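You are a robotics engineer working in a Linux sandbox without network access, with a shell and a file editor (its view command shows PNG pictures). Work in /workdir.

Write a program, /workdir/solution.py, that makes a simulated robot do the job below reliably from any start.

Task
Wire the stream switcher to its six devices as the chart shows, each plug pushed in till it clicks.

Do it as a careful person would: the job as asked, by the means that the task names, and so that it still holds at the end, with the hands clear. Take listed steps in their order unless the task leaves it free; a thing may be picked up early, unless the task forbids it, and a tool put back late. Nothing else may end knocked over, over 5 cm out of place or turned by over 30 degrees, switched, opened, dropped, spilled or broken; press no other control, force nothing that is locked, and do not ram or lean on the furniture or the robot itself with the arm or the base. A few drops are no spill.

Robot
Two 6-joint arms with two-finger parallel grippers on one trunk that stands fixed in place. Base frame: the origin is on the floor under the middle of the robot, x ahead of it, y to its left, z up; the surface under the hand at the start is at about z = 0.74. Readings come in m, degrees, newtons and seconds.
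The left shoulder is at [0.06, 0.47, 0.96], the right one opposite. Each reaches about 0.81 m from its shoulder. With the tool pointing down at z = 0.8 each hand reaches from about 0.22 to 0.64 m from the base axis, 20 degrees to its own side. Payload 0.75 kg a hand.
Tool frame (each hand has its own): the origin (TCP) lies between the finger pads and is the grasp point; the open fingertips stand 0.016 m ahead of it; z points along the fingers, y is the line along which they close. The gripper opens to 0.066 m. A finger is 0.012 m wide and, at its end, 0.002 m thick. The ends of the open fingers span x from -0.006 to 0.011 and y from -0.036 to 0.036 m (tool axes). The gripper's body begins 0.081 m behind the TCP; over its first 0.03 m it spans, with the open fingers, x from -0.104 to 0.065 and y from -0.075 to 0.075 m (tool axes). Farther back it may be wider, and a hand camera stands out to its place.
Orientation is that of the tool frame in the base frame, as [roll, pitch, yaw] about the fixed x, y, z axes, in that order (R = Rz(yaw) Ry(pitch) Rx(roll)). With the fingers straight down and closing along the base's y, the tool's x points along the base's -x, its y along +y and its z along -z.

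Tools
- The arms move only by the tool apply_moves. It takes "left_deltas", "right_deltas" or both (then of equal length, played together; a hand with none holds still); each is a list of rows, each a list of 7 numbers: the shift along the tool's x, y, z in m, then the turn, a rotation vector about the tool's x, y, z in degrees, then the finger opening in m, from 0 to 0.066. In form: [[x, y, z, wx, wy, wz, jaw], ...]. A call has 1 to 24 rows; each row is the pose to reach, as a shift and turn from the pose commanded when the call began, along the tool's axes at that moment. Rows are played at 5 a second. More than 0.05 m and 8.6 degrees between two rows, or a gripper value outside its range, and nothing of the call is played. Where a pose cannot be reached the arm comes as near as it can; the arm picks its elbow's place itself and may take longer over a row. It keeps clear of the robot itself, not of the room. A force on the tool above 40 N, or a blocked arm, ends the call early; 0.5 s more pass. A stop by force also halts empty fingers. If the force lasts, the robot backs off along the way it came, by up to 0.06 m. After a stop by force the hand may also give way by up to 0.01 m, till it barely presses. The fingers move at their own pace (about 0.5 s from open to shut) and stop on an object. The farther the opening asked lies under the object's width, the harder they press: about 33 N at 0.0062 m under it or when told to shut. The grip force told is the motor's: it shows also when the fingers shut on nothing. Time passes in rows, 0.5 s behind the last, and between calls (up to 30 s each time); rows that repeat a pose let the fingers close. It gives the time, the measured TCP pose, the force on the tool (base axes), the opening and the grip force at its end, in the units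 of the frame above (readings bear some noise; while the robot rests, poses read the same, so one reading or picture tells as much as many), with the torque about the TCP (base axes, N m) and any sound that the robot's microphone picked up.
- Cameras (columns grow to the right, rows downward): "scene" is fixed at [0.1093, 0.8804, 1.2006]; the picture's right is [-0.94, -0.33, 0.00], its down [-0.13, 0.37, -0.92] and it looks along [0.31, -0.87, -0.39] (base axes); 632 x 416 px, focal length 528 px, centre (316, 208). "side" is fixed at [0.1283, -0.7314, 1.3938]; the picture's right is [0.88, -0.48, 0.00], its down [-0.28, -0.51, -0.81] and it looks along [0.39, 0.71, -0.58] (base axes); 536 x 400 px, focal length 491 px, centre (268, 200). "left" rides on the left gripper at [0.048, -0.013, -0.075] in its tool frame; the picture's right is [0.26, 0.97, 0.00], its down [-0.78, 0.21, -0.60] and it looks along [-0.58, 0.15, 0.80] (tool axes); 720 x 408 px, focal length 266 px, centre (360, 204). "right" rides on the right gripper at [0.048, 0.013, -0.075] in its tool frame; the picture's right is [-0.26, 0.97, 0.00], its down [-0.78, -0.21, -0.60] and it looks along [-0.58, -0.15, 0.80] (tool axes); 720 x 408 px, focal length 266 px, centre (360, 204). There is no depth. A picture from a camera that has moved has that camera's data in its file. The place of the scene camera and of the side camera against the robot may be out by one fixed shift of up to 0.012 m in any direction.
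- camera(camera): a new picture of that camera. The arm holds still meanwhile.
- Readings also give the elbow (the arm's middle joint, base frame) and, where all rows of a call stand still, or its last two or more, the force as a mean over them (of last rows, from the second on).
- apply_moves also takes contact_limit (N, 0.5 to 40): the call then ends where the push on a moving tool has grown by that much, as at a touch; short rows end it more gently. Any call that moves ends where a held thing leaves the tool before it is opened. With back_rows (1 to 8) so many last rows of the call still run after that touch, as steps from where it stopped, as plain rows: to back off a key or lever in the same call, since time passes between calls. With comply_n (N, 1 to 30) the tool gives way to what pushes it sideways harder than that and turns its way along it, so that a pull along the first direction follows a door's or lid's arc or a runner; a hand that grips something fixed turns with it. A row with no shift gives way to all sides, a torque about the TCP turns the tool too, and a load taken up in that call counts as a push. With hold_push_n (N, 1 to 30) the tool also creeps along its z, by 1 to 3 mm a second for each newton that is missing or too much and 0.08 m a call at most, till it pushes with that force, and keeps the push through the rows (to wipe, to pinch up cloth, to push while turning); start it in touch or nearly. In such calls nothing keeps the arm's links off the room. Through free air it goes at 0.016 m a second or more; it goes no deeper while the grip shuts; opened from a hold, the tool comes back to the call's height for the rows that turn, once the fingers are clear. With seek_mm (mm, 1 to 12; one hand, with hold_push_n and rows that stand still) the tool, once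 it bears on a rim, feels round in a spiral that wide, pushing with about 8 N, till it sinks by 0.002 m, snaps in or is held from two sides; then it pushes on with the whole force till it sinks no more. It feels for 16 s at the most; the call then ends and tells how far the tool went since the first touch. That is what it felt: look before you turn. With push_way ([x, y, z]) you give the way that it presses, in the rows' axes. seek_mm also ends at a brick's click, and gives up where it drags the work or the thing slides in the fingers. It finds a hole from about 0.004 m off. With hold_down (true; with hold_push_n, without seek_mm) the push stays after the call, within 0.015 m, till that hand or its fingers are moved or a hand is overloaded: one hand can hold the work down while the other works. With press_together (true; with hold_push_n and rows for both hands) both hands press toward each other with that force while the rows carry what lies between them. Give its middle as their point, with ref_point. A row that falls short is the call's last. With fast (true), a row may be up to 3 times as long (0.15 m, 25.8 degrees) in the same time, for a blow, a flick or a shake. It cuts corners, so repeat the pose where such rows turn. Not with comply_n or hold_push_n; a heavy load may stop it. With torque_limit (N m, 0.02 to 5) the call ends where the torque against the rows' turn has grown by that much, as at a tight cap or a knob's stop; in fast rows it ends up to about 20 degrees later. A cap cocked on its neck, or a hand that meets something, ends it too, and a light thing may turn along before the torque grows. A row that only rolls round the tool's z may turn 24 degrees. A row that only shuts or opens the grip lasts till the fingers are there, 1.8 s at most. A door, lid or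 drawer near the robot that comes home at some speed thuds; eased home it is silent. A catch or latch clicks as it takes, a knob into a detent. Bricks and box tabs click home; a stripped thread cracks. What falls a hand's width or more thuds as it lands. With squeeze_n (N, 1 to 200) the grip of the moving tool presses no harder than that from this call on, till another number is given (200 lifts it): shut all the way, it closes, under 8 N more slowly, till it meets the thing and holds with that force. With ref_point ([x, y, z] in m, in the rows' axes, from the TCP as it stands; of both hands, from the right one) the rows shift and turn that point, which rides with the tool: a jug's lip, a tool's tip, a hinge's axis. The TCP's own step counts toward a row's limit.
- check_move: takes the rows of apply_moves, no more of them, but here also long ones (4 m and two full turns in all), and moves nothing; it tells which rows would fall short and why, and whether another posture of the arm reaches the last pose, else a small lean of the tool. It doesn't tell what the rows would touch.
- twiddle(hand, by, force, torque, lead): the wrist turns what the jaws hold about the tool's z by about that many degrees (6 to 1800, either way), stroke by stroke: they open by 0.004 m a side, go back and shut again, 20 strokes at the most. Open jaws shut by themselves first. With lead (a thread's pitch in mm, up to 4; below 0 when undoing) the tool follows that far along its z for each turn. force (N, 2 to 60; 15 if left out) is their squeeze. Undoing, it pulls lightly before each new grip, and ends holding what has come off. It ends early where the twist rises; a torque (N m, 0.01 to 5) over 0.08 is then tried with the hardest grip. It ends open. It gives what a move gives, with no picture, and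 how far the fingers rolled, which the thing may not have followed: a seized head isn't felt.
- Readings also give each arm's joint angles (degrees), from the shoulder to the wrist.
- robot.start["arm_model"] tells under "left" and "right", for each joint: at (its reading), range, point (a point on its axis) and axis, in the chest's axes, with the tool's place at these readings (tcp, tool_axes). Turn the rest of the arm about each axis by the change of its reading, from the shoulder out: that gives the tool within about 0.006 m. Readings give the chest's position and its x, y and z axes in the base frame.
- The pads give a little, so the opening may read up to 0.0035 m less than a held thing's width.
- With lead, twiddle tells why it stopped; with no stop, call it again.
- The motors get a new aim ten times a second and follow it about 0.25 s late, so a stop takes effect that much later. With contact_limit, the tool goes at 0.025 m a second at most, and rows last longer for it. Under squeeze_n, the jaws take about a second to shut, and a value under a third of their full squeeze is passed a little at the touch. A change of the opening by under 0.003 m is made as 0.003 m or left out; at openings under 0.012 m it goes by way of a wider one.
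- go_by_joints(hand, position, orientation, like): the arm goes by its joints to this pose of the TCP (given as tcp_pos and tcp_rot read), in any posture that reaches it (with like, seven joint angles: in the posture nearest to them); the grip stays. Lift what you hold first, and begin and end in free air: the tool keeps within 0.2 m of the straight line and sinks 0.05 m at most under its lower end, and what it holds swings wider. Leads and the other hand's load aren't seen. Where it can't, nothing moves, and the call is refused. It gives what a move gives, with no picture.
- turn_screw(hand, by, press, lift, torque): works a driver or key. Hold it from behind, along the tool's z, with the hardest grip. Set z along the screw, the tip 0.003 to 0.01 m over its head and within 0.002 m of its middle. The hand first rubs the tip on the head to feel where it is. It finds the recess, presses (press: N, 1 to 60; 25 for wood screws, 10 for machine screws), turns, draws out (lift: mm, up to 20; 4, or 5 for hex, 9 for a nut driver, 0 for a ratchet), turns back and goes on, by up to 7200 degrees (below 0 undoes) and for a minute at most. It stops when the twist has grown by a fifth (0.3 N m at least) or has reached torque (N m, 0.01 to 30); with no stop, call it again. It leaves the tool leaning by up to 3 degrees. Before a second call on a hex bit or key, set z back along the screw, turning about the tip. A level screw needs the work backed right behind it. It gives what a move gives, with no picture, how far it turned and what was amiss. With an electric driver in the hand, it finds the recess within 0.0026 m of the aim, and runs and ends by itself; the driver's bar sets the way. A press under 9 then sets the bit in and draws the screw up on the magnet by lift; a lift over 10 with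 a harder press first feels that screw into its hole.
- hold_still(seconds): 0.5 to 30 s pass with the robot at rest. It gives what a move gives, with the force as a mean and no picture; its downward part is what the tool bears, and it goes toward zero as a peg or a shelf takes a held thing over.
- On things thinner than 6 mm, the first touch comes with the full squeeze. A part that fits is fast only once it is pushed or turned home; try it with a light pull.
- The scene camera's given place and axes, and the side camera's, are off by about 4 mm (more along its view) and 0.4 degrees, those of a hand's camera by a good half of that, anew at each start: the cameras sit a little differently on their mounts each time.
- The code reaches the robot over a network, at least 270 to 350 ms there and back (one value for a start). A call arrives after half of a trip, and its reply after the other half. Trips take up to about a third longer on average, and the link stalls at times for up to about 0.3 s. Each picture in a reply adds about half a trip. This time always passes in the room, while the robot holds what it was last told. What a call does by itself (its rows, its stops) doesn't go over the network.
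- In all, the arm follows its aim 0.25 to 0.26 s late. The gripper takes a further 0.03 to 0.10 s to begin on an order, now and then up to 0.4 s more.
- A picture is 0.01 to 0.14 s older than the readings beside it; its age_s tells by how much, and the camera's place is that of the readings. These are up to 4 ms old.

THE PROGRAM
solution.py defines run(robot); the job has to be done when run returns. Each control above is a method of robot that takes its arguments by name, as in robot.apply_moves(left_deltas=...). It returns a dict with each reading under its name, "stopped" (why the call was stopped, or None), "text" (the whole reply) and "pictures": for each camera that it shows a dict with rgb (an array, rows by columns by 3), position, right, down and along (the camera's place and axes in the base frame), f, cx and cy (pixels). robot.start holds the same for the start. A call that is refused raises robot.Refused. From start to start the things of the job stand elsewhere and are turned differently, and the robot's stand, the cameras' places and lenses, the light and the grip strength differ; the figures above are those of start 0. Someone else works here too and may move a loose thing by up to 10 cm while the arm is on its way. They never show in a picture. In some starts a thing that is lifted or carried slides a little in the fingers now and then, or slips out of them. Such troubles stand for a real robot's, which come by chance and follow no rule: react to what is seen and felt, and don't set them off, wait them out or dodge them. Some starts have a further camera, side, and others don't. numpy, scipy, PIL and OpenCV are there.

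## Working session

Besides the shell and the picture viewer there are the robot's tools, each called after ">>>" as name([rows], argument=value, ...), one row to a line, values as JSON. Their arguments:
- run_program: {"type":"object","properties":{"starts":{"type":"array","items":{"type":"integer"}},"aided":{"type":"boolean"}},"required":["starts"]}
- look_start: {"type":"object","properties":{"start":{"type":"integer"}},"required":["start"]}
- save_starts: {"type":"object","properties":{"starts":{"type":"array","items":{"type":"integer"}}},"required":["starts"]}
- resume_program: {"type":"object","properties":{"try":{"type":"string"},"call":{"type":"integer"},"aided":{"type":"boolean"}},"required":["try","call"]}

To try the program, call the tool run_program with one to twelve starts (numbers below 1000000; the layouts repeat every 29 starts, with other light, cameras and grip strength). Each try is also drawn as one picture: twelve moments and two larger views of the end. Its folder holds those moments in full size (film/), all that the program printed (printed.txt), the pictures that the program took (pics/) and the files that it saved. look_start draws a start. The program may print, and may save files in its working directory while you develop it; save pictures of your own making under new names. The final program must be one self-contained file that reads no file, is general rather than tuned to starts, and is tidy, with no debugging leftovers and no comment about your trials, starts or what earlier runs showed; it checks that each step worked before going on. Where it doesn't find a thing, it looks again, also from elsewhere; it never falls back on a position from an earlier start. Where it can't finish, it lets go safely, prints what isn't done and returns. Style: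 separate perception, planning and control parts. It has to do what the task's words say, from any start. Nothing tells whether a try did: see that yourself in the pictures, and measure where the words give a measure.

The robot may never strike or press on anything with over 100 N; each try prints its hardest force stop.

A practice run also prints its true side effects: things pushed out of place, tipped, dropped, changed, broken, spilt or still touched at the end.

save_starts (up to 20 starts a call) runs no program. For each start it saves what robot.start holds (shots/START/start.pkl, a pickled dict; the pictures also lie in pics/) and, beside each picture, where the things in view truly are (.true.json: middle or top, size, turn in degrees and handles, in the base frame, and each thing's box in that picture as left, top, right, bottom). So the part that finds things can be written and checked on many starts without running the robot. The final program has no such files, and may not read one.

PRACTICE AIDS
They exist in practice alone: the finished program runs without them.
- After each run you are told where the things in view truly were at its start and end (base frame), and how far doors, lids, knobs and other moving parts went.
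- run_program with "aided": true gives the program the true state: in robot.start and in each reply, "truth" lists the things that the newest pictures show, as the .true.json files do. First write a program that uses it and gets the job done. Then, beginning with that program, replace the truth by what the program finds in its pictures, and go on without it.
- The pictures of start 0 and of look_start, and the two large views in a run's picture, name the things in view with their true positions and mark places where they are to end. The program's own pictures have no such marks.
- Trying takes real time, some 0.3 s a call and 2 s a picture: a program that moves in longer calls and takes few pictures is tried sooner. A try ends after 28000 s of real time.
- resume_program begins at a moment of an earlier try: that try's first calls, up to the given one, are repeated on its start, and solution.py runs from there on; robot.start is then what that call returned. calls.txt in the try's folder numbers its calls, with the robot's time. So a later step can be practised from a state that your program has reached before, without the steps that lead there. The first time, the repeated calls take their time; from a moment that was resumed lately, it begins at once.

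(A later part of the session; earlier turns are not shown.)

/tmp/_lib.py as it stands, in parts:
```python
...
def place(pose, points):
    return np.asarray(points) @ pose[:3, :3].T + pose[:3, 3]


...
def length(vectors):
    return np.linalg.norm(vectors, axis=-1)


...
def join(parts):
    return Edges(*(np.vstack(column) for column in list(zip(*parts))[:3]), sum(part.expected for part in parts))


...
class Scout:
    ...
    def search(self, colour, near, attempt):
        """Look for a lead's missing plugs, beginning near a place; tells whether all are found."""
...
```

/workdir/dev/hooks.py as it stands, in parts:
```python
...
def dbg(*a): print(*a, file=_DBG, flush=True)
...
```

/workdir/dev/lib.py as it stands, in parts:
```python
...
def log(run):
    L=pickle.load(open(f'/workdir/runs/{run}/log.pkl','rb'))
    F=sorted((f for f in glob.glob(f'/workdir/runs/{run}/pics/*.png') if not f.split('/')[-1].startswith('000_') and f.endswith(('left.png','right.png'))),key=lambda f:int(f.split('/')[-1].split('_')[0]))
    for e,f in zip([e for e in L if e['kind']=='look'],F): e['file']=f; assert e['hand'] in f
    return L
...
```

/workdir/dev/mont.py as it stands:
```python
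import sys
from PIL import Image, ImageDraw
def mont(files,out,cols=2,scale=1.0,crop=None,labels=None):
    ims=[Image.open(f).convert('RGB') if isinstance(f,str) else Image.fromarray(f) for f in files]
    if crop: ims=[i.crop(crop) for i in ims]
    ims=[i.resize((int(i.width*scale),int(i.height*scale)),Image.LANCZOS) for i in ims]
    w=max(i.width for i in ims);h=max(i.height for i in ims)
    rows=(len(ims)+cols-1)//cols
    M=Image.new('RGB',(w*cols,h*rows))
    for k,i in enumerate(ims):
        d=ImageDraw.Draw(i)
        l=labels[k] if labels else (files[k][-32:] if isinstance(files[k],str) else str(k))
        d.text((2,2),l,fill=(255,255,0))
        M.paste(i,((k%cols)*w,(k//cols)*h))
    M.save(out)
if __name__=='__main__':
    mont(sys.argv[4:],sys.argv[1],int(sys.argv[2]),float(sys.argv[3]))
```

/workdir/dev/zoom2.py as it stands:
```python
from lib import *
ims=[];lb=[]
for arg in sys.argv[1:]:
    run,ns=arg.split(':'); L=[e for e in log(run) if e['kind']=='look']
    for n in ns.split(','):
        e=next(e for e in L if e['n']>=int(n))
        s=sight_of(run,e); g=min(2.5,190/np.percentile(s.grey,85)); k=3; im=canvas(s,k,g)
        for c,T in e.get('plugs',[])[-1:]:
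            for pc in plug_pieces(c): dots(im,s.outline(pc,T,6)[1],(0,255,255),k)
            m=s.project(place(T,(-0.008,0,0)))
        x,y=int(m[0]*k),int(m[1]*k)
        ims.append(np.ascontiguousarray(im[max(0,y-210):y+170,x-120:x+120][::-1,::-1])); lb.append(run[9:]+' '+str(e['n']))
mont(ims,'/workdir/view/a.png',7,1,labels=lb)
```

```bash
cd /workdir && for a in "0 179 200" "9 402 445" "17 1556 1580" "20 534 556"; do set -- $a; echo "### $1"; awk "/^== #$2/{f=1} f&&/^  #$3 /{exit} f" runs/015_start$1/dbg.txt | grep -E '^==|sight|grasped|held|lined' | cut -c1-140 | head -13; done; cd dev; python3 zoom2.py 015_start0:179,181,183,186,192,196,200 015_start9:402,404,406,410,420,426,430 015_start17:1556,1558,1560,1563,1570,1576,1580
```

```text
### 0
== #179 switcher w(453,115,62) z744 s0.86 l lean34 back18 gap7 pull0 
    sight [449.5 115.3 745.6][-0.3 -0.3 63.3] s0.90 seen1.00 b0.04 from [453.  114.8 744.2][-3.2 -0.  61.7]
    sight [449.5 114.8 745.7][ 0.1  0.2 63.4] s0.87 seen1.00 b0.09 from [449.5 115.3 745.6][-0.3 -0.3 63.3]
    grasped [-9.3  0.2 22.2][-179.3  -33.3  178.9] s0.89 b0.18 sd0.4 from [-9.5  0.5 22.9][-179.9  -34.   179.7]
  look 189 {'swi': 1.0, 'rou': 1.0, 'cam': 1.0}  held [-11.3   1.   25. ][-177.9  -30.3  177.4] s0.75 b0.14 slid
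  look 191 {'swi': 1.0, 'cam': 1.0, 'mic': 1.0, 'mon': 0.99}  held [-11.2   1.1  24.8][-177.6  -30.1  176.9] s0.61 b0.19
  look 193 {'swi': 0.99} [551.6  31.2  -1.1] held [-11.2   1.1  24.8][-177.6  -30.2  177. ] s0.66 b0.18
  look 195 {'swi': 0.99} [551.5  31.4  -1.1] held [-11.3   1.1  24.8][-177.6  -30.2  177.1] s0.70 b0.19
   lined h0.0 [-2.8 -0.1  0.2][0.  0.  0.1]
  look 200 {'swi': 1.0} [551.5  31.3  -1.1] held [-11.2   1.1  24.7][-177.7  -30.4  177.2] s0.67 b0.21
  look 207 {'swi': 1.0} [552.  30.  -1.] held [-11.2   1.1  24.7][-177.6  -30.4  177.3] s0.68 b0.21
  look 210 {'swi': 0.99} [552.   29.8  -1.1] held [-9.   0.2 21.6][-178.9  -33.5  178.9] s0.90 b0.18 slid
  look 213 {'swi': 0.84} [550.4  30.5  -1.3] held [-8.8  0.1 21.5][-179.2  -33.8  179. ] s0.77 b0.21
### 9
== #402 monitor w(456,15,-18) z747 s0.83 r lean31 back24 gap7 pull0 
    sight [456.1  16.1 741.6][  1.5  15.5 -17.7] s0.88 seen1.00 b-0.19 from [456.1  15.1 748.3][  5.5  -3.  -17.9]
    sight [457.6  15.3 741.3][ -0.8  18.8 -18.9] s0.79 seen1.00 b-0.45 from [456.1  16.1 741.6][  1.5  15.5 -17.7]
    grasped [-14.8  -0.5  31.3][ 178.3  -50.9 -178.1] s0.93 b-0.08 sd0.8 from [-13.9   0.5  30.3][ 178.8  -49.8 -179.5]
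  look 414 {'swi': 0.97}  held [-15.1  -0.8  31.5][ 176.7  -50.3 -176.4] s0.94 b-0.10
  look 416 {'swi': 0.98, 'mon': 0.61, 'spe': 0.97, 'pow': 0.94}  held [-15.2  -0.7  31.1][ 177.2  -50.5 -176.7] s0.87 b-0.12
  look 418 {'mon': 0.79} [ 560.4 -163.5   -0.3] held [-15.1  -0.6  30.9][ 177.4  -50.6 -177. ] s0.81 b-0.10
  look 420 {'mon': 0.84} [ 560.5 -163.5   -0.2] held [-15.   -0.7  31.1][ 177.3  -50.8 -176.9] s0.81 b-0.10
   lined h0.0 [-2.7  0.3 -1.3][0.  0.1 0.1]
  look 426 {'mon': 1.0} [ 560.8 -163.5   -0.3] held [-15.   -0.7  31. ][ 177.4  -50.8 -176.9] s0.77 b-0.10
  look 428 {'mon': 1.0} [ 560.7 -163.5   -0.4] held [-15.   -0.7  31.1][ 177.4  -50.9 -176.8] s0.77 b-0.11
### 17
== #1556 switcher w(445,142,67) z744 s0.73 l lean31 back28 gap7 pull32 
    sight [442.5 142.2 745.2][-0.2 -0.9 68.5] s0.89 seen0.89 b0.03 from [445.4 142.2 744.7][-0.5 -1.3 67. ]
    sight [442.  142.1 745.3][ 0.4 -0.  68.9] s0.88 seen0.88 b0.08 from [442.5 142.2 745.2][-0.2 -0.9 68.5]
    grasped [-18.9  -0.4  26.5][ 178.9  -30.8 -179.4] s0.90 b0.07 sd0.5 from [-19.   -0.4  27.7][-179.3  -31.4  179.2]
  look 1568 {'swi': 1.0}  held [-18.7  -0.2  26.7][ 179.5  -31.1 -179.7] s1.00 b0.05
  look 1570 {'swi': 1.0}  held [-18.7  -0.2  26.6][ 179.2  -31.2 -179.6] s1.00 b0.08
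  look 1572 {'swi': 1.0}  held [-18.7  -0.2  26.7][ 179.3  -31.1 -179.5] s1.00 b0.06
  look 1574 {'swi': 1.0, 'cam': 1.0, 'mon': 0.98}  held [-18.6   0.2  26.5][-179.9  -31.5  179.3] s0.97 b0.20
  look 1576 {'swi': 1.0} [549.4  40.4  -0.4] held [-18.7   0.1  26.5][-179.9  -31.3  179.4] s0.88 b0.17
  look 1578 {'swi': 1.0} [549.8  40.7  -0.5] held [-18.7   0.3  26.6][-179.9  -31.1  179.2] s0.95 b0.07
### 20
== #534 switcher r(409,-38,-72) z746 s0.80 l lean31 back18 gap7 pull0 
    sight [410.8 -43.3 745.8][  0.6   2.2 -69.4] s1.00 seen1.00 b0.06 from [409.3 -38.2 746.1][ -0.5  -1.4 -71.7]
    sight [410.9 -44.  745.4][  0.7   1.6 -69.5] s1.00 seen1.00 b0.25 from [410.8 -43.3 745.8][  0.6   2.2 -69.4]
    grasped [-9.4  0.4 21.6][-178.2  -31.6  179.3] s1.00 b-0.04 sd0.4 from [-9.5  1.4 22.1][-179.4  -32.6  179.8]
  look 546 {'swi': 1.0, 'mon': 1.0, 'spe': 1.0}  held [-9.6  0.4 21.7][-179.2  -31.6  179.4] s0.79 b-0.01 slid
  look 548 {'swi': 0.96, 'mon': 1.0, 'spe': 1.0}  held [-9.5  0.5 22. ][-178.4  -32.2  179.2] s0.89 b0.01
  look 550 {'swi': 1.0, 'mon': 1.0, 'spe': 1.0}  held [-9.6  0.4 21.9][-179.2  -31.9  179.4] s0.82 b0.03
  look 552 {'swi': 0.99, 'cam': 1.0, 'mic': 1.0}  held [-8.5 -0.2 19.9][ 179.8  -32.1 -179.8] s1.00 b0.01 slid
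  look 554 {'swi': 1.0} [498.6  -6.9   0.1] held [-8.6 -0.2 19.9][ 179.9  -31.8 -179.7] s1.00 b0.01
  look 556 {'swi': 1.0} [499.   -6.9   0.2] held [-8.7 -0.3 20.1][-179.5  -31.6 -179.8] s1.00 b0.03
   lined h0.0 [-3.3  0.5 -0.3][ 0.1  0.1 -0.1]
  look 559 {'swi': 1.0} [499.1  -6.7   0.2] held [-8.7 -0.3 20.1][-179.5  -31.6 -179.8] s1.00 b0.03
  look 566 {'swi': 0.99} [499.3  -6.7   0.2] held [-8.7 -0.2 20.1][-179.4  -31.6  180. ] s1.00 b0.03
```

View /workdir/view/a.png

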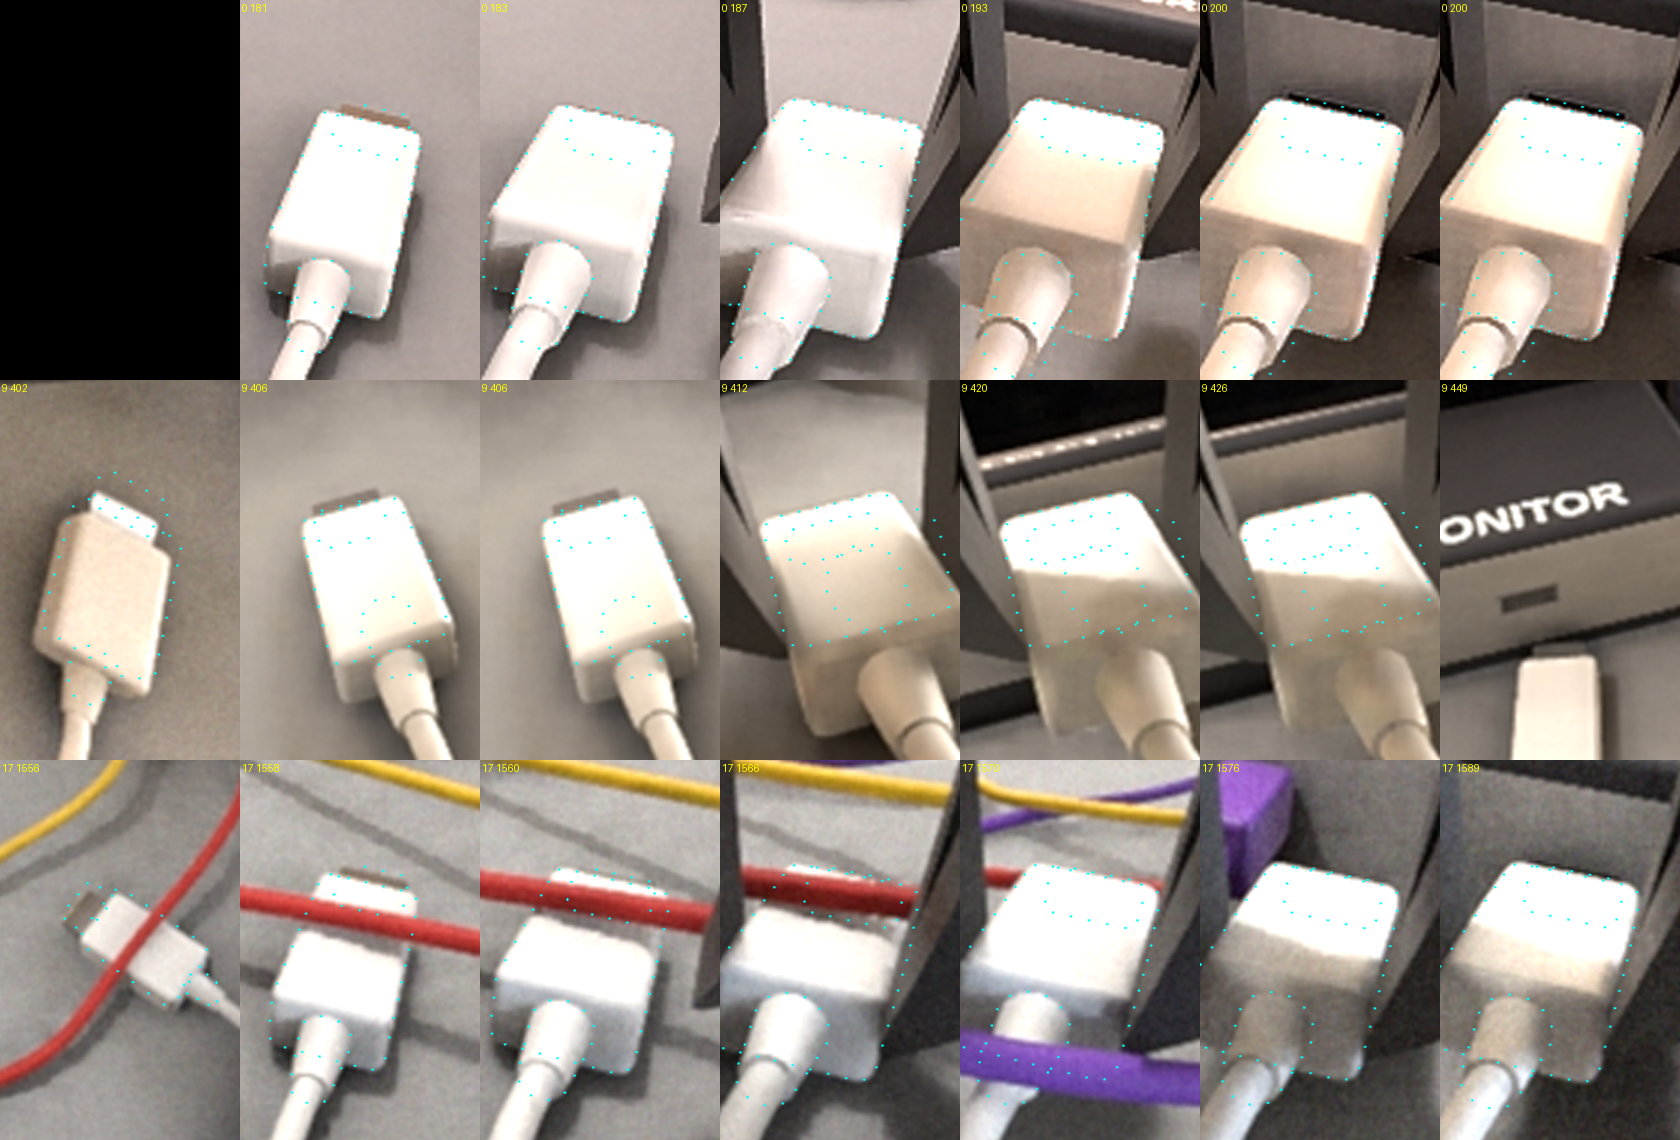

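```bash
cd /workdir && cat > dev/pk.py <<'E'
import sys,re,glob,os
import numpy as np
num=r'-?\d+\.?\d*'
for d in sorted(glob.glob(f'/workdir/runs/{sys.argv[1]}*')):
    steps=open(d+'/dbg.txt').read().split('\n== ')[1:]
    for s in steps:
        head=s.split('\n')[0]
        pecks=s.split('   lined ')[1:]
        if not pecks or (len(pecks)<2 and 'snap' in s and '-a' not in sys.argv): continue
        g=re.search(r'grasped \[(.*?)\]\[(.*?)\]',s); g0=np.array(re.findall(num,g.group(1)),float)
        out=[]; before=s.split('   lined ')[0]
        for p in pecks:
            held=re.findall(r'held \[(.*?)\]\[(.*?)\] s(\S+)',before)[-1]; h=np.array(re.findall(num,held[0]),float); pitch=float(re.findall(num,held[1])[1])
            ray=(h-g0)@[-0.55,0,0.83]
            P=[np.array(re.findall(num,l)[0:9],float) for l in p.split('\n') if l.startswith('    push')]
            if 'snap' in p:
                first=next((q for q in P if q[1]>2.5),P[-1] if P else None)
                out.append(f"OK r{ray:+.1f} y{first[2]:+.1f} z{first[3]:+.1f}" if first is not None else 'OK')
            elif P:
                c=next((q for q in P if q[0]>=4),P[-1]); out.append(f"r{ray:+.1f} x{c[1]:+.1f} y{c[2]:+.1f} z{c[3]:+.1f}")
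            before+=p
        print(os.path.basename(d)[9:],' '.join(head.split()[:3])[:26],'|',' | '.join(out))
E
python3 dev/pk.py 015 | cut -c1-220
```

```text
0 #179 switcher w(453,115,62 | r+3.3 x+2.6 y-4.0 z-0.9 | r-0.7 x+0.2 y-1.5 z-0.7 | r-0.7 x-0.3 y-1.8 z-0.0 | r-0.9 x-1.1 y-1.8 z-1.8 | r-0.8 x-0.4 y-1.5 z+0.1 | r-0.8 x-1.5 y-2.4 z-3.6
0 #273 switcher w(488,22,33) | r-2.1 x-1.8 y+1.2 z+0.0 | OK r-2.0 y-0.3 z+0.5
0 #393 mic p(446,385,68) | r-2.4 x+8.4 y-2.1 z-1.0 | OK r-6.1 y-0.1 z-0.6
0 #610 router y(537,455,24) | r+0.2 x+10.5 y-0.3 z-0.2
13 #355 switcher p(426,41,-13 | r-3.7 x+4.9 y-0.1 z-1.5
13 #441 switcher p(513,-39,-2 | r-3.4 x+4.7 y-0.8 z-2.2
13 #527 switcher p(510,-31,-2 | r-3.0 x+4.5 y-0.7 z-1.6
13 #649 router y(509,193,20) | r+0.1 x+0.5 y-0.4 z+1.7 | r-0.1 x-0.9 y-1.1 z-1.9 | OK r-0.1 y+0.3 z+1.2
13 #1238 switcher p(408,30,-1 | r-1.0 x+10.5 y+0.1 z-3.4 | r-1.4 x+4.1 y-0.3 z-1.6 | r-2.1 x+3.9 y-0.0 z-1.6
13 #1387 switcher p(471,-33,- | r-8.9 x-2.2 y+0.7 z-1.1
13 #1444 switcher p(474,-54,- | r-5.5 x+3.0 y-0.4 z+0.9 | r-5.5 x-1.1 y+0.9 z-1.2 | r-5.6 x-1.0 y+0.3 z-0.5 | r-5.9 x+4.1 y+0.4 z-1.0 | OK r-5.6 y-0.1 z+1.4
13 #1645 switcher r(548,-207, | r+0.1 x-0.4 y+1.9 z-0.9 | r+0.1 x-0.3 y+2.7 z-0.6 | r+0.1 x-0.3 y+1.1 z+0.8 | r+0.1 x+0.0 y+1.0 z+0.4 | OK r-0.1 y-0.3 z+2.5
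17 #603 router y(506,299,18) | r-0.2 x+7.0 y-1.4 z+0.5
17 #990 power g(520,-191,-4) | r-0.0 x+1.7 y-0.4 z+0.8 | OK r-0.0 y-0.5 z+0.5
17 #1467 monitor w(457,29,-13 | r+8.1 x+7.0 y+1.4 z-0.6
17 #1556 switcher w(445,142,6 | r-0.0 x-1.5 y-1.4 z+0.6 | r-4.6 x-5.6 y+5.9 z-2.6 | r-4.8 x-4.6 y+2.7 z-1.2 | r-2.9 x-0.4 y-1.4 z-0.6
17 #1643 switcher w(464,111,4 | r-0.2 x-1.2 y-1.7 z+0.1 | OK r-0.2 y-0.4 z+0.9
20 #99 power g(416,-238,-9) | r+0.2 x+0.7 y-0.0 z+0.7 | OK r-0.6 y+0.4 z+0.2
20 #166 monitor w(426,43,21) | r-0.4 x+1.8 y-0.4 z+1.0 | OK r-0.6 y-1.6 z+0.7
20 #534 switcher r(409,-38,-7 | r-1.6 x-1.3 y-0.1 z-0.3 | r-1.9 x-2.0 y-0.3 z+1.1 | r-2.1 x-1.8 y-2.1 z+0.4 | r-2.1 x-1.7 y-0.7 z-1.1 | r-1.2 x-1.4 y-0.9 z+1.2 | r-1.1 x-1.4 y-2.2 z-3.3
20 #639 switcher r(434,60,-39 | r-0.1 x+0.2 y-0.9 z+0.0 | r-0.2 x-0.4 y-0.7 z+0.2 | r-0.3 x+0.2 y+0.1 z-1.3 | r-0.3 x+0.5 y-0.4 z+0.1 | r-0.0 x+0.0 y-2.7 z-3.4 | OK r-0.1 y+0.3 z+0.4
20 #783 switcher b(460,-325,- | r-3.1 x-2.7 y+0.9 z+0.4 | r-3.1 x-2.5 y+0.9 z+0.3 | r-3.5 x-2.7 y+0.7 z+0.4 | r-3.4 x-3.0 y+2.2 z-2.9 | OK r-3.6 y+0.3 z+1.8
27 #151 monitor w(471,-32,-9) | r+0.1 x-1.2 y+2.6 z-1.6 | OK r+0.1 y-0.0 z+0.6
27 #218 switcher p(449,367,30 | r-0.6 x+8.7 y+0.4 z-3.4 | OK r+0.1 y+0.4 z-0.8
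27 #299 mic p(400,372,76) | r-0.2 x+10.2 y-0.4 z-1.5 | OK r-1.5 y+0.4 z-1.1
4 #164 switcher w(490,54,47) | r-1.2 x-1.5 y+2.5 z-1.4 | OK r-1.3 y-0.1 z-0.2
4 #363 switcher r(459,-37,-8 | r-0.4 x-2.2 y-2.6 z-1.7 | OK r-0.2 y+0.2 z+0.1
4 #556 switcher b(514,-306,- | r-0.0 x-0.4 y+1.0 z-0.6 | r+0.0 x+1.3 y+0.0 z-0.3
9 #402 monitor w(456,15,-18) | r-0.1 x+6.8 y+1.4 z-2.5
9 #546 switcher p(468,383,4) | r-0.2 x+0.7 y-1.6 z-0.5 | r-0.2 x+10.3 y+1.4 z-1.6 | OK r-0.7 y+2.2 z-0.2
9 #729 router y(512,293,5) | r+0.5 x+8.1 y-1.2 z+3.1 | r+0.7 x+4.5 y+0.3 z+0.9
```

```bash
cd /workdir/dev && cat > sl.py <<'E'
from lib import *
import os
for d in sorted(glob.glob('/workdir/runs/015*'))+sorted(glob.glob('/workdir/runs/014*')):
    run=os.path.basename(d); L=[e for e in pickle.load(open(d+'/log.pkl','rb')) if e['kind']=='look']
    prev=None; out=[]
    for e in L:
        if 'grasp' in e: prev=e['mount']@e['plugs'][-1][1]; k=0; continue
        if 'held' not in e or prev is None: prev=None if 'held' not in e else prev; continue
        T=e['held'][1]; k+=1
        def perp(x):
            a,b=place(prev,(x,0,0)),place(T,(x,0,0)); r=a-e['mount'][:3,3]; r/=length(r); n=np.cross([0,1,0],r); n/=length(n)
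            return (b-a)@n*1e3,(b-a)@r*1e3
        f,r=perp(0),perp(-0.034)
        if max(abs(f[0]),abs(r[0]))>1.0 and e['held'][4]>0.75: out.append(f"{e['n']}{e['held'][0][0]}k{k}({f[0]:+.1f},{r[0]:+.1f};{f[1]:+.1f})")
        prev=T
    print(run,' '.join(out))
E
python3 sl.py
```

```text
015_start0 99wk2(+0.7,-11.1;+6.6) 124wk1(+6.9,-12.3;-3.6) 440pk10(+1.2,-0.1;-2.4) 442pk11(+1.1,-0.6;+0.4) 479pk17(+1.7,-0.8;+2.8) 600yk4(-0.9,+3.8;-0.3) 688yk2(+1.5,+1.3;-1.7) 945gk3(+0.6,-6.6;+3.8) 947gk4(-0.5,+6.6;-2.4)
015_start13 232pk2(+0.4,-1.4;-1.4) 1207pk2(+0.3,+2.1;-3.9) 1275pk9(+0.4,-1.7;-0.2) 1288pk10(+0.3,+1.4;+2.3) 1401pk1(+0.3,+1.2;-5.9) 1418pk6(+0.8,-1.4;-2.4) 1527pk17(+0.8,-1.8;-2.5) 1536pk18(+1.5,+0.2;+3.1) 1620pk7(+0.1,-1.8;-1.5) 1714rk18(+1.6,-0.2;+1.3)
015_start17 238wk2(+0.6,-10.9;+7.5) 530pk7(+0.5,-1.8;-1.4) 614yk2(-0.8,+1.2;+1.5) 668yk2(+1.3,+1.1;-1.7) 695yk2(+1.1,+1.1;-1.5) 724yk2(+1.9,+1.7;-2.1) 753yk2(+1.6,+1.6;-1.7) 821rk4(+1.5,-0.1;-3.7) 1481wk2(-2.3,-7.4;+9.6) 1483wk3(+2.0,+2.0;-1.7) 1592wk8(-5.8,+1.0;-4.3) 1611wk13(+1.9,+0.6;+1.9)
015_start20 251wk2(-0.2,+6.8;-5.1) 381pk9(+1.1,-4.5;-3.5) 610rk21(+1.6,+2.8;+0.9)
015_start24 
015_start27 254pk7(-0.3,+1.0;-0.3) 276pk14(+1.3,-5.3;-3.2) 326pk7(+0.3,-2.2;-3.0) 328pk8(+2.0,+0.7;+1.4) 330pk9(+1.3,-0.4;+0.1) 365pk16(+3.4,+0.2;-4.0) 470rk1(-0.5,+1.2;-0.6)
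015_start4 
015_start9 330wk2(+0.6,-11.2;+10.6) 589pk11(+0.0,-2.1;-2.2) 602pk12(+0.7,+1.2;+1.5)
014_start0 
014_start17 
```

```bash
cd /workdir && awk '/^== #603/,/^== #674/' runs/015_start17/dbg.txt | cut -c1-150 | sed -n '8,200p' | grep -v '^  map' | head -120; sed -n '636,641p' runs/015_start17/calls.txt | cut -c1-300
```

```text
  #608 t847 la [487.  291.1 760. ] F[-6.6, 2.8, 2.5] w29.8  
  #609 t849 la [488.6 291.2 759.5] F[-6.7, 3.3, 4.4] w15.0  
  look 610 {'cam': 1.0, 'mic': 0.91}  
    grasped [-12.8  -0.6  18.9][ 178.6  -21.8 -178.4] s1.00 b0.26 sd0.5 from [-11.3   1.1  18.2][-179.6  -21.9 -179.7]
  #611 t851 la [488.7 290.8 783.7] F[2.7, -1.6, -5.2] w14.9  
  look 612 {'cam': 1.0, 'mic': 0.99}  held [-12.9  -0.5  18.9][ 178.8  -21.4 -179. ] s0.90 b0.16
  #613 t855 la [505.2 434.  809.2] F[8.4, -2.8, -4.6] w14.8  
  look 614 {'cam': 0.99, 'mic': 0.93}  held [-14.4   0.2  19.7][ 179.7  -15.1 -179.8] s1.00 b0.20 slid
  #615 t856 la [509.7 445.  796.7] F[-7.5, -0.8, 1.9] w14.8  
  look 616 {'rou': 1.0} [566.4 434.   -0.3] held [-13.9  -0.   19.4][ 179.5  -15.7 -179.6] s1.00 b0.28
  #617 t860 la [531.8 435.1 777.9] F[-9.0, -0.1, 2.0] w14.8  
  look 618 {'rou': 1.0} [566.  434.   -0.3] held [-13.1  -0.   18.5][ 178.4  -17.2 -180. ] s1.00 b0.25 slid
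  #619 t862 la [532.6 433.2 777.1] F[-7.8, 0.2, 2.1] w14.8  
   lined h0.0 [-2.4 -0.5  0.4][-0.2 -0.1  0.3]
  #620 t864 la [537.2 432.7 777. ] F[-10.1, -0.7, 3.3] w14.8  
    push ff0 [ 2.1 -1.   0.2][-0.2  0.1  0.2] u[ 4.5 -0.5]
  look 621 {'rou': 1.0} [565.7 434.   -0.5] held [-13.1   0.   18.5][178.7 -17.1 180. ] s1.00 b0.29
  #622 t866 la [538.1 432.6 777.1] F[-12.7, 0.9, 6.0] w14.8  
    push ff0 [ 3.3 -1.2  0.1][0.3 0.5 0.1] u[ 0.8 -0.2]
  #623 t867 la [538.9 432.6 777.1] F[-13.2, 0.1, 5.8] w14.8  
    push ff2 [ 4.1 -1.3  0.1][-0.1  0.4  0.2] u[ 1.6 -0.3]
  look 624 {'rou': 1.0} [565.7 434.   -0.2] held [-13.1  -0.   18.4][ 178.7  -17.  -179.9] s1.00 b0.28
  #625 t868 la [541.6 432.7 777.2] F[-13.9, 2.0, 1.8] w14.8  
    push ff4 [ 7.  -1.4  0.5][-0.1 -0.3 -0.4] u[2.9 0.1]
  #626 t869 la [543.4 432.6 776.9] F[-19.8, 0.9, 5.7] w14.8  
    push ff4 [ 8.7 -1.4  0.1][-0.1  0.  -0.3] u[4.7 0.1]
  #627 t870 la [543.8 432.6 776.9] F[-21.4, 1.8, 6.8] w14.8  
    push ff4 [ 9.1 -1.3  0. ][-0.   0.1 -0.2] u[5.  0.1]
  #628 t871 la [544.1 432.5 777. ] F[-21.1, 0.8, 7.3] w14.8  
    push ff6 [ 9.3 -1.4 -0. ][-0.   0.3 -0.2] u[5.3 0. ]
  #629 t872 la [546.9 432.5 777. ] F[-17.9, 0.8, 1.9] w14.8  
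    push ff8 [12.3 -1.4  0.4][-0.1 -0.4 -0.3] u[8.2 0. ]
  look 630 {'rou': 1.0} [569.7 433.9  -0.7] held [-13.1   0.   18.2][178.7 -16.9 179.8] s1.00 b0.31
  #631 t874 la [548.5 432.5 776.7] F[-24.2, 0.4, 2.1] w14.8  
    push ff8 [ 9.8 -1.2  0.2][-0.1 -0.4  0.3] u[ 1.6 -0.1]
  #632 t875 la [548.7 432.5 776.6] F[-26.7, 1.0, 4.7] w14.8  
    push ff8 [ 9.9 -1.2  0.1][-0.1 -0.1  0.3] u[ 1.7 -0. ]
  #633 t876 la [548.7 432.6 776.6] F[-26.7, 0.8, 5.6] w14.8  
    push ff10 [ 9.9 -1.3  0. ][-0.1  0.   0.1] u[ 1.7 -0.1]
  #634 t877 la [548.8 432.6 776.6] F[-27.3, 0.8, 7.4] w14.8  
    push ff12 [10.  -1.3 -0.1][-0.   0.   0.1] u[ 1.8 -0.1]
  #635 t878 la [548.9 432.5 776.5] F[-30.8, 1.6, 6.8] w14.8  
    push ff14 [10.1 -1.3 -0.2][-0.  0.  0.] u[ 1.9 -0.1]
  #636 t879 la [549.  432.4 776.5] F[-30.1, 1.1, 7.9] w14.8  
    push ff16 [10.2 -1.4 -0.1][-0.  -0.1  0.1] u[ 2.  -0.2]
  #637 t880 la [549.3 432.4 776.4] F[-37.1, 0.8, 8.5] w14.8  
    push ff18 [10.5 -1.5 -0.1][-0.1 -0.1 -0. ] u[ 2.3 -0.3]
  #638 t882 la [549.7 432.3 776.3] F[-34.4, 1.1, 7.6] w14.8  
    push ff18 [10.9 -1.4 -0.3][-0.  -0.2  0.2] u[ 2.7 -0.2]
  #639 t884 la [549.4 432.4 776.7] F[-4.7, -0.1, 2.4] w14.8 STOP 6 (left hand): the force on the tool passed its limit at 40 N (the readings are from 
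!! #639 stopped in row 6 (left hand): the force on the tool passed its limit at 40 N (the readings
!! #639 left in [10.6 -1.2  0.1][ 0.3 -0.1  0.3]
  #640 t885 la [550.4 432.1 777. ] F[1.6, 0.5, 0.3] w26.8  
  #641 t887 la [539.1 433.6 809.6] F[8.7, -0.4, -4.1] w26.8  
  #642 t888 la [502.6 435.2 893.2] F[9.2, -0.7, -2.0] w65.8  
  #643 t890 lg [427.3 432.  900.1] F[7.2, -2.1, -2.0] w65.8  
  #644 t891 la [478.7 433.6 855.6] F[1.2, 0.1, 3.2] w65.8  
  look 645 {'rou': 1.0, 'cam': 1.0, 'mic': 0.98}  
??  #645 rou y [-0.1 -0.1 -0.1][-0.4  0.4  0.4] s1.00 seen1.00 
== #645 router y(567,433,0) z763 s1.00 l lean22 back18 gap5 pull0 
  #646 t894 la [532.8 432.8 833.8] F[-7.4, 0.0, 1.3] w29.8  
  look 647 {'rou': 1.0, 'cam': 1.0, 'mic': 1.0}  
    sight [566.8 433.3 763.4][ 0.1 -0.2  0.1] s1.00 seen1.00 b0.15 from [567.3 433.2 762.9][-0.4  0.4  0. ]
  #648 t896 la [541.7 432.9 796.4] F[-6.7, 1.9, 2.3] w25.8  
  look 649 {'rou': 1.0, 'cam': 0.99}  
    sight [566.1 433.2 764. ][ 0.9 -0.6 -0.1] s1.00 seen1.00 b0.12 from [566.8 433.3 763.4][ 0.1 -0.2  0.1]
  #650 t898 la [542.6 432.2 791. ] F[1.9, -1.7, 2.5] w25.8  
  #651 t899 la [548.4 434.3 776.9] F[-7.0, 0.2, 4.0] w25.8  
  #652 t900 la [549.1 433.9 776.3] F[-7.4, -0.7, 3.7] w14.9  
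  look 653 {'rou': 0.9, 'cam': 0.99}  
    grasped [-10.5  -0.3  17.4][-179.9  -22.2 -179.3] s1.00 b0.14 sd0.7 from [-11.2  -0.9  17.9][-179.3  -21.7 -179.9]
  look 654 {'rou': 1.0} [568.4 433.2  -0.3] held [-10.6  -0.3  17.5][-179.6  -22.5 -179.3] s1.00 b0.19
  #655 t902 la [549.1 433.9 775.8] F[-12.5, -1.1, 4.4] w14.9  
    push ff0 [10.1  0.3  0.5][-0.1  0.3  0.1] u[0.2 0.1]
  #656 t903 la [549.2 433.9 775.8] F[-13.0, -0.7, 6.8] w14.9  
    push ff2 [10.2  0.2  0.5][-0.2  0.3 -0.1] u[ 0.3 -0. ]
  #657 t904 la [549.3 433.6 775.8] F[-19.2, 0.5, 3.9] w14.9  
    push ff4 [10.3 -0.   0.5][-0.3  0.3 -0. ] u[ 0.4 -0.3]
  #658 t905 la [549.4 433.4 775.8] F[-14.9, -0.3, 5.4] w14.9  
    push ff6 [10.4 -0.3  0.5][-0.1  0.3 -0.2] u[ 0.5 -0.6]
  #659 t906 la [549.5 433.3 775.7] F[-21.8, 1.3, 6.7] w14.9  
    push ff8 [10.5 -0.4  0.4][-0.1  0.3 -0.1] u[ 0.6 -0.7]
  #660 t908 la [549.6 433.2 775.6] F[-21.4, 0.5, 8.3] w14.9  
    push ff10 [10.6 -0.4  0.4][ 0.   0.2 -0. ] u[ 0.7 -0.7]
  #661 t908 la [549.7 433.1 775.5] F[-22.9, 0.2, 7.6] w14.9  
    push ff12 [10.7 -0.6  0.2][-0.3  0.2 -0.2] u[ 0.8 -0.8]
  #662 t910 la [549.8 433.1 775.4] F[-26.1, 0.7, 7.3] w14.8  
    push ff14 [10.9 -0.5  0.2][ 0.   0.1 -0.1] u[ 0.9 -0.7]
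  #663 t911 la [549.8 433.  775.4] F[-28.2, 1.1, 7.1] w14.8  
    push ff16 [10.9 -0.6  0.2][ 0.1  0.1 -0.2] u[ 1.  -0.8]
  #664 t912 la [550.1 432.9 775.3] F[-32.6, 0.8, 6.0] w14.8  
    push ff18 [11.2 -0.7  0.1][ 0.   0.1 -0.1] u[ 1.2 -0.9]
  #665 t913 la [550.6 432.9 775.4] F[-33.3, 1.4, 5.9] w14.9  
    push ff20 [11.7 -0.7  0.3][-0.1 -0.1 -0.2] u[ 1.8 -1. ]
  #666 t914 la [551.5 433.3 775.6] F[-35.2, -0.2, 4.2] w14.9  
    push ff22 [12.7 -0.4  0.6][-0.3 -0.4 -0.2] u[ 2.8 -0.7]
  #667 t915 la [551.2 433.6 775.9] F[-6.1, -0.1, 3.2] w14.8 STOP 1 (left hand): the force on the tool passed its limit at 40 N (the readings are from 
!! #667 stopped in row 1 (left hand): the force on the tool passed its limit at 40 N (the readings
  look 668 {'rou': 1.0} [569.9 433.2  -0.3] held [-8.5 -0.2 16.8][180.  -23.9 179.9] s1.00 b0.19 slid
  #669 t917 la [551.3 434.3 776. ] F[-1.6, 1.0, 1.3] w26.8  
  #670 t919 la [537.3 435.9 808.1] F[8.2, -0.4, -4.5] w26.8  
  #671 t920 la [500.2 437.8 892.8] F[8.7, 0.4, -2.2] w65.8  
  #672 t922 lg [422.9 436.8 896.7] F[0.5, 1.0, -4.3] w65.8  
  #673 t923 la [478.7 433.8 854.9] F[1.3, 1.9, 2.2] w65.8  
  look 674 {'rou': 1.0, 'cam': 1.0, 'mic': 1.0}  
??  #674 rou y [-0.2 -0.  -0. ][-0.5  0.2  0.7] s1.00 seen1.00 
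== #674 router y(567,433,0) z763 s1.00 l lean22 back18 gap5 pull0 
636 879.1 s apply_moves
637 880.2 s apply_moves
638 882.2 s apply_moves
639 884.4 s apply_moves
640 885.4 s apply_moves
641 887.0 s apply_moves
```

```bash
cd /workdir && awk '/^== #610/,/^== #662/' runs/015_start0/dbg.txt | cut -c1-130 | sed -n '22,200p' | grep -v '^  map' | head -60; python3 - <<'E'
import glob,re
# what precedes each snap: a look or a move?
n=k=0
for f in glob.glob('/workdir/runs/01[345]*/dbg.txt'):
    L=[l for l in open(f) if l.startswith(('  #','  look'))]
    for i,l in enumerate(L):
        if 'snap' in l: n+=1; k+=L[i-1].startswith('  look')
print(n,k)
E
```

```text
  #627 t805 la [529.4 447.6 774.1] F[-9.6, 0.1, 5.4] w14.7  
    push ff0 [ 2.4 -0.4  0.4][-0.1 -0.1  0.1] u[ 4.6 -1.3]
  look 628 {'rou': 1.0} [563.6 443.2  -8.2] held [-15.2  -0.2  21.5][ 179.7  -30.7 -179.6] s1.00 b0.12
  #629 t806 la [531.1 447.7 774.3] F[-12.5, 0.4, 8.1] w14.7  
    push ff0 [ 4.2 -0.1  0.5][-0.3  0.1  0.3] u[1.4 0.3]
  look 630 {'rou': 1.0} [562.5 443.3  -8.3] held [-15.1  -0.2  21.4][ 179.6  -30.7 -179.6] s1.00 b0.14
  #631 t808 la [531.3 447.9 774.6] F[-13.3, 0.3, 7.5] w14.7  
    push ff0 [5.4 0.  0.8][-0.2  0.2  0.1] u[0.1 0.1]
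  #632 t809 la [532.5 447.5 774.8] F[-9.1, 0.0, 6.5] w14.7  
    push ff2 [ 6.6 -0.1  1. ][-0.4  0.2  0.3] u[ 1.4 -0.1]
  #633 t810 la [535.9 447.4 774.6] F[-9.6, -0.1, 3.5] w14.7  
    push ff2 [10.1  0.3  1. ][-0.2 -0.1  0.1] u[4.8 0.3]
  #634 t811 la [537.7 447.3 774.5] F[-10.0, 0.9, 4.2] w14.7  
    push ff2 [11.8  0.6  0.8][-0.3 -0.   0.4] u[6.6 0.6]
  look 635 {'rou': 1.0} [567.6 442.7  -8.6] held [-15.1  -0.2  21.4][ 179.6  -30.7 -179.6] s1.00 b0.16
  #636 t813 la [539.6 446.5 773.8] F[-9.8, -0.7, 4.2] w14.7  
    push ff2 [ 8.7 -0.4  0.1][-0.   0.1  0.2] u[ 2.2 -0.8]
  #637 t814 la [540.8 446.5 773.6] F[-13.2, 0.8, 4.3] w14.7  
    push ff2 [ 9.8 -0.3 -0. ][ 0.1 -0.  -0.1] u[ 3.3 -0.7]
  #638 t815 la [541.  446.5 773.7] F[-12.9, -0.3, 4.4] w14.7  
    push ff2 [10.  -0.3 -0.1][ 0.1  0.2 -0.2] u[ 3.5 -0.7]
  #639 t816 la [541.5 446.5 773.7] F[-13.0, 0.6, 4.6] w14.7  
    push ff4 [10.5 -0.3 -0.2][ 0.2  0.3 -0.2] u[ 4.  -0.7]
  #640 t817 la [542.  446.4 773.7] F[-12.3, 0.9, 4.2] w14.7  
    push ff6 [11.1 -0.1 -0.1][-0.1  0.1  0.2] u[ 4.6 -0.5]
  #641 t818 la [542.4 446.4 773.6] F[-15.4, 1.3, 3.1] w14.7  
    push ff8 [11.5 -0.1 -0.2][-0.  0.  0.] u[ 5.  -0.6]
  #642 t819 la [542.6 446.2 773.6] F[-18.7, 0.9, 2.5] w14.7  
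    push ff10 [11.7 -0.1 -0.2][-0.1  0.1  0.3] u[ 5.2 -0.5]
  #643 t820 la [542.9 446.1 773.6] F[-18.4, 0.9, 0.8] w14.7  
    push ff12 [12.  -0.2 -0.1][0.1 0.1 0.2] u[ 5.5 -0.7]
  #644 t821 la [543.3 446.  773.6] F[-20.3, 1.8, 1.5] w14.7  
    push ff14 [12.4 -0.3 -0.1][0.2 0.  0.1] u[ 5.9 -0.7]
  #645 t822 la [545.6 445.6 774.5] F[-20.0, 0.0, -0.8] w14.7  
    push ff16 [14.8 -0.3  1.1][ 0.2 -0.4  0.2] u[ 8.3 -0.7]
  look 646 {'rou': 1.0} [570.6 442.5  -8. ] held [-14.4  -0.1  22.1][179.5 -32.7 180. ] s1.00 b0.06
  #647 t824 la [547.3 445.4 774.7] F[-19.0, 2.7, 1.5] w14.7  
    push ff16 [13.5 -0.6  0.6][-0.2  0.5 -0.3] u[ 1.9 -0.2]
  #648 t825 la [547.2 445.3 774.6] F[-23.9, 1.7, 3.5] w14.7  
    push ff16 [13.5 -0.6  0.5][-0.3  0.5 -0. ] u[ 1.9 -0.1]
  #649 t826 la [547.7 445.1 774.3] F[-28.7, 3.2, 4.9] w14.7  
    push ff18 [14.1 -0.5  0.3][-0.2  0.3  0.2] u[ 2.5 -0.1]
  #650 t827 la [547.8 445.  774.2] F[-28.2, 0.8, 4.8] w14.7  
    push ff20 [14.2 -0.6  0.2][0.1 0.3 0.1] u[ 2.6 -0.1]
  #651 t828 la [548.  444.8 774.1] F[-29.7, 1.1, 5.2] w14.7  
    push ff22 [14.4 -0.6  0.2][-0.1  0.2  0.4] u[ 2.8 -0.1]
  #652 t829 la [548.1 445.2 773.8] F[-33.8, 2.7, 5.2] w14.9  
    push ff24 [14.5 -0.2 -0. ][0.1 0.1 0.3] u[2.9 0.2]
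  #653 t830 la [548.6 444.8 774. ] F[-31.5, 0.6, 4.2] w14.7  
    push ff26 [15.  -0.4  0.2][0.1 0.1 0.6] u[3.4 0.1]
  #654 t831 la [548.9 444.6 774.1] F[-34.9, 0.8, 4.5] w14.7  
    push ff28 [15.4 -0.6  0.3][ 0.2 -0.   0.5] u[ 3.8 -0.1]
  #655 t833 la [550.5 444.2 774.9] F[-33.8, 1.2, 3.1] w14.7  
    push ff28 [17.1 -0.5  1.5][ 0.5 -0.6  0.7] u[ 5.5 -0. ]
  #656 t835 la [550.6 443.4 775.7] F[-3.8, -1.3, 0.3] w14.7 STOP 5 (left hand): the force on the tool passed its limit at 40 N (th
!! #656 stopped in row 5 (left hand): the force on the tool passed its limit at 40 N (the readings
!! #656 left in [17.4 -1.4  2.4][ 0.4 -0.7  0.5]
  #657 t836 la [549.9 443.  775.3] F[-3.2, -0.2, 0.8] w26.9  
  #658 t838 la [532.4 444.2 806.1] F[6.6, -0.7, -6.4] w26.9  
  #659 t839 la [498.1 447.  894.7] F[8.5, 0.4, -1.8] w65.8  
97 27
```

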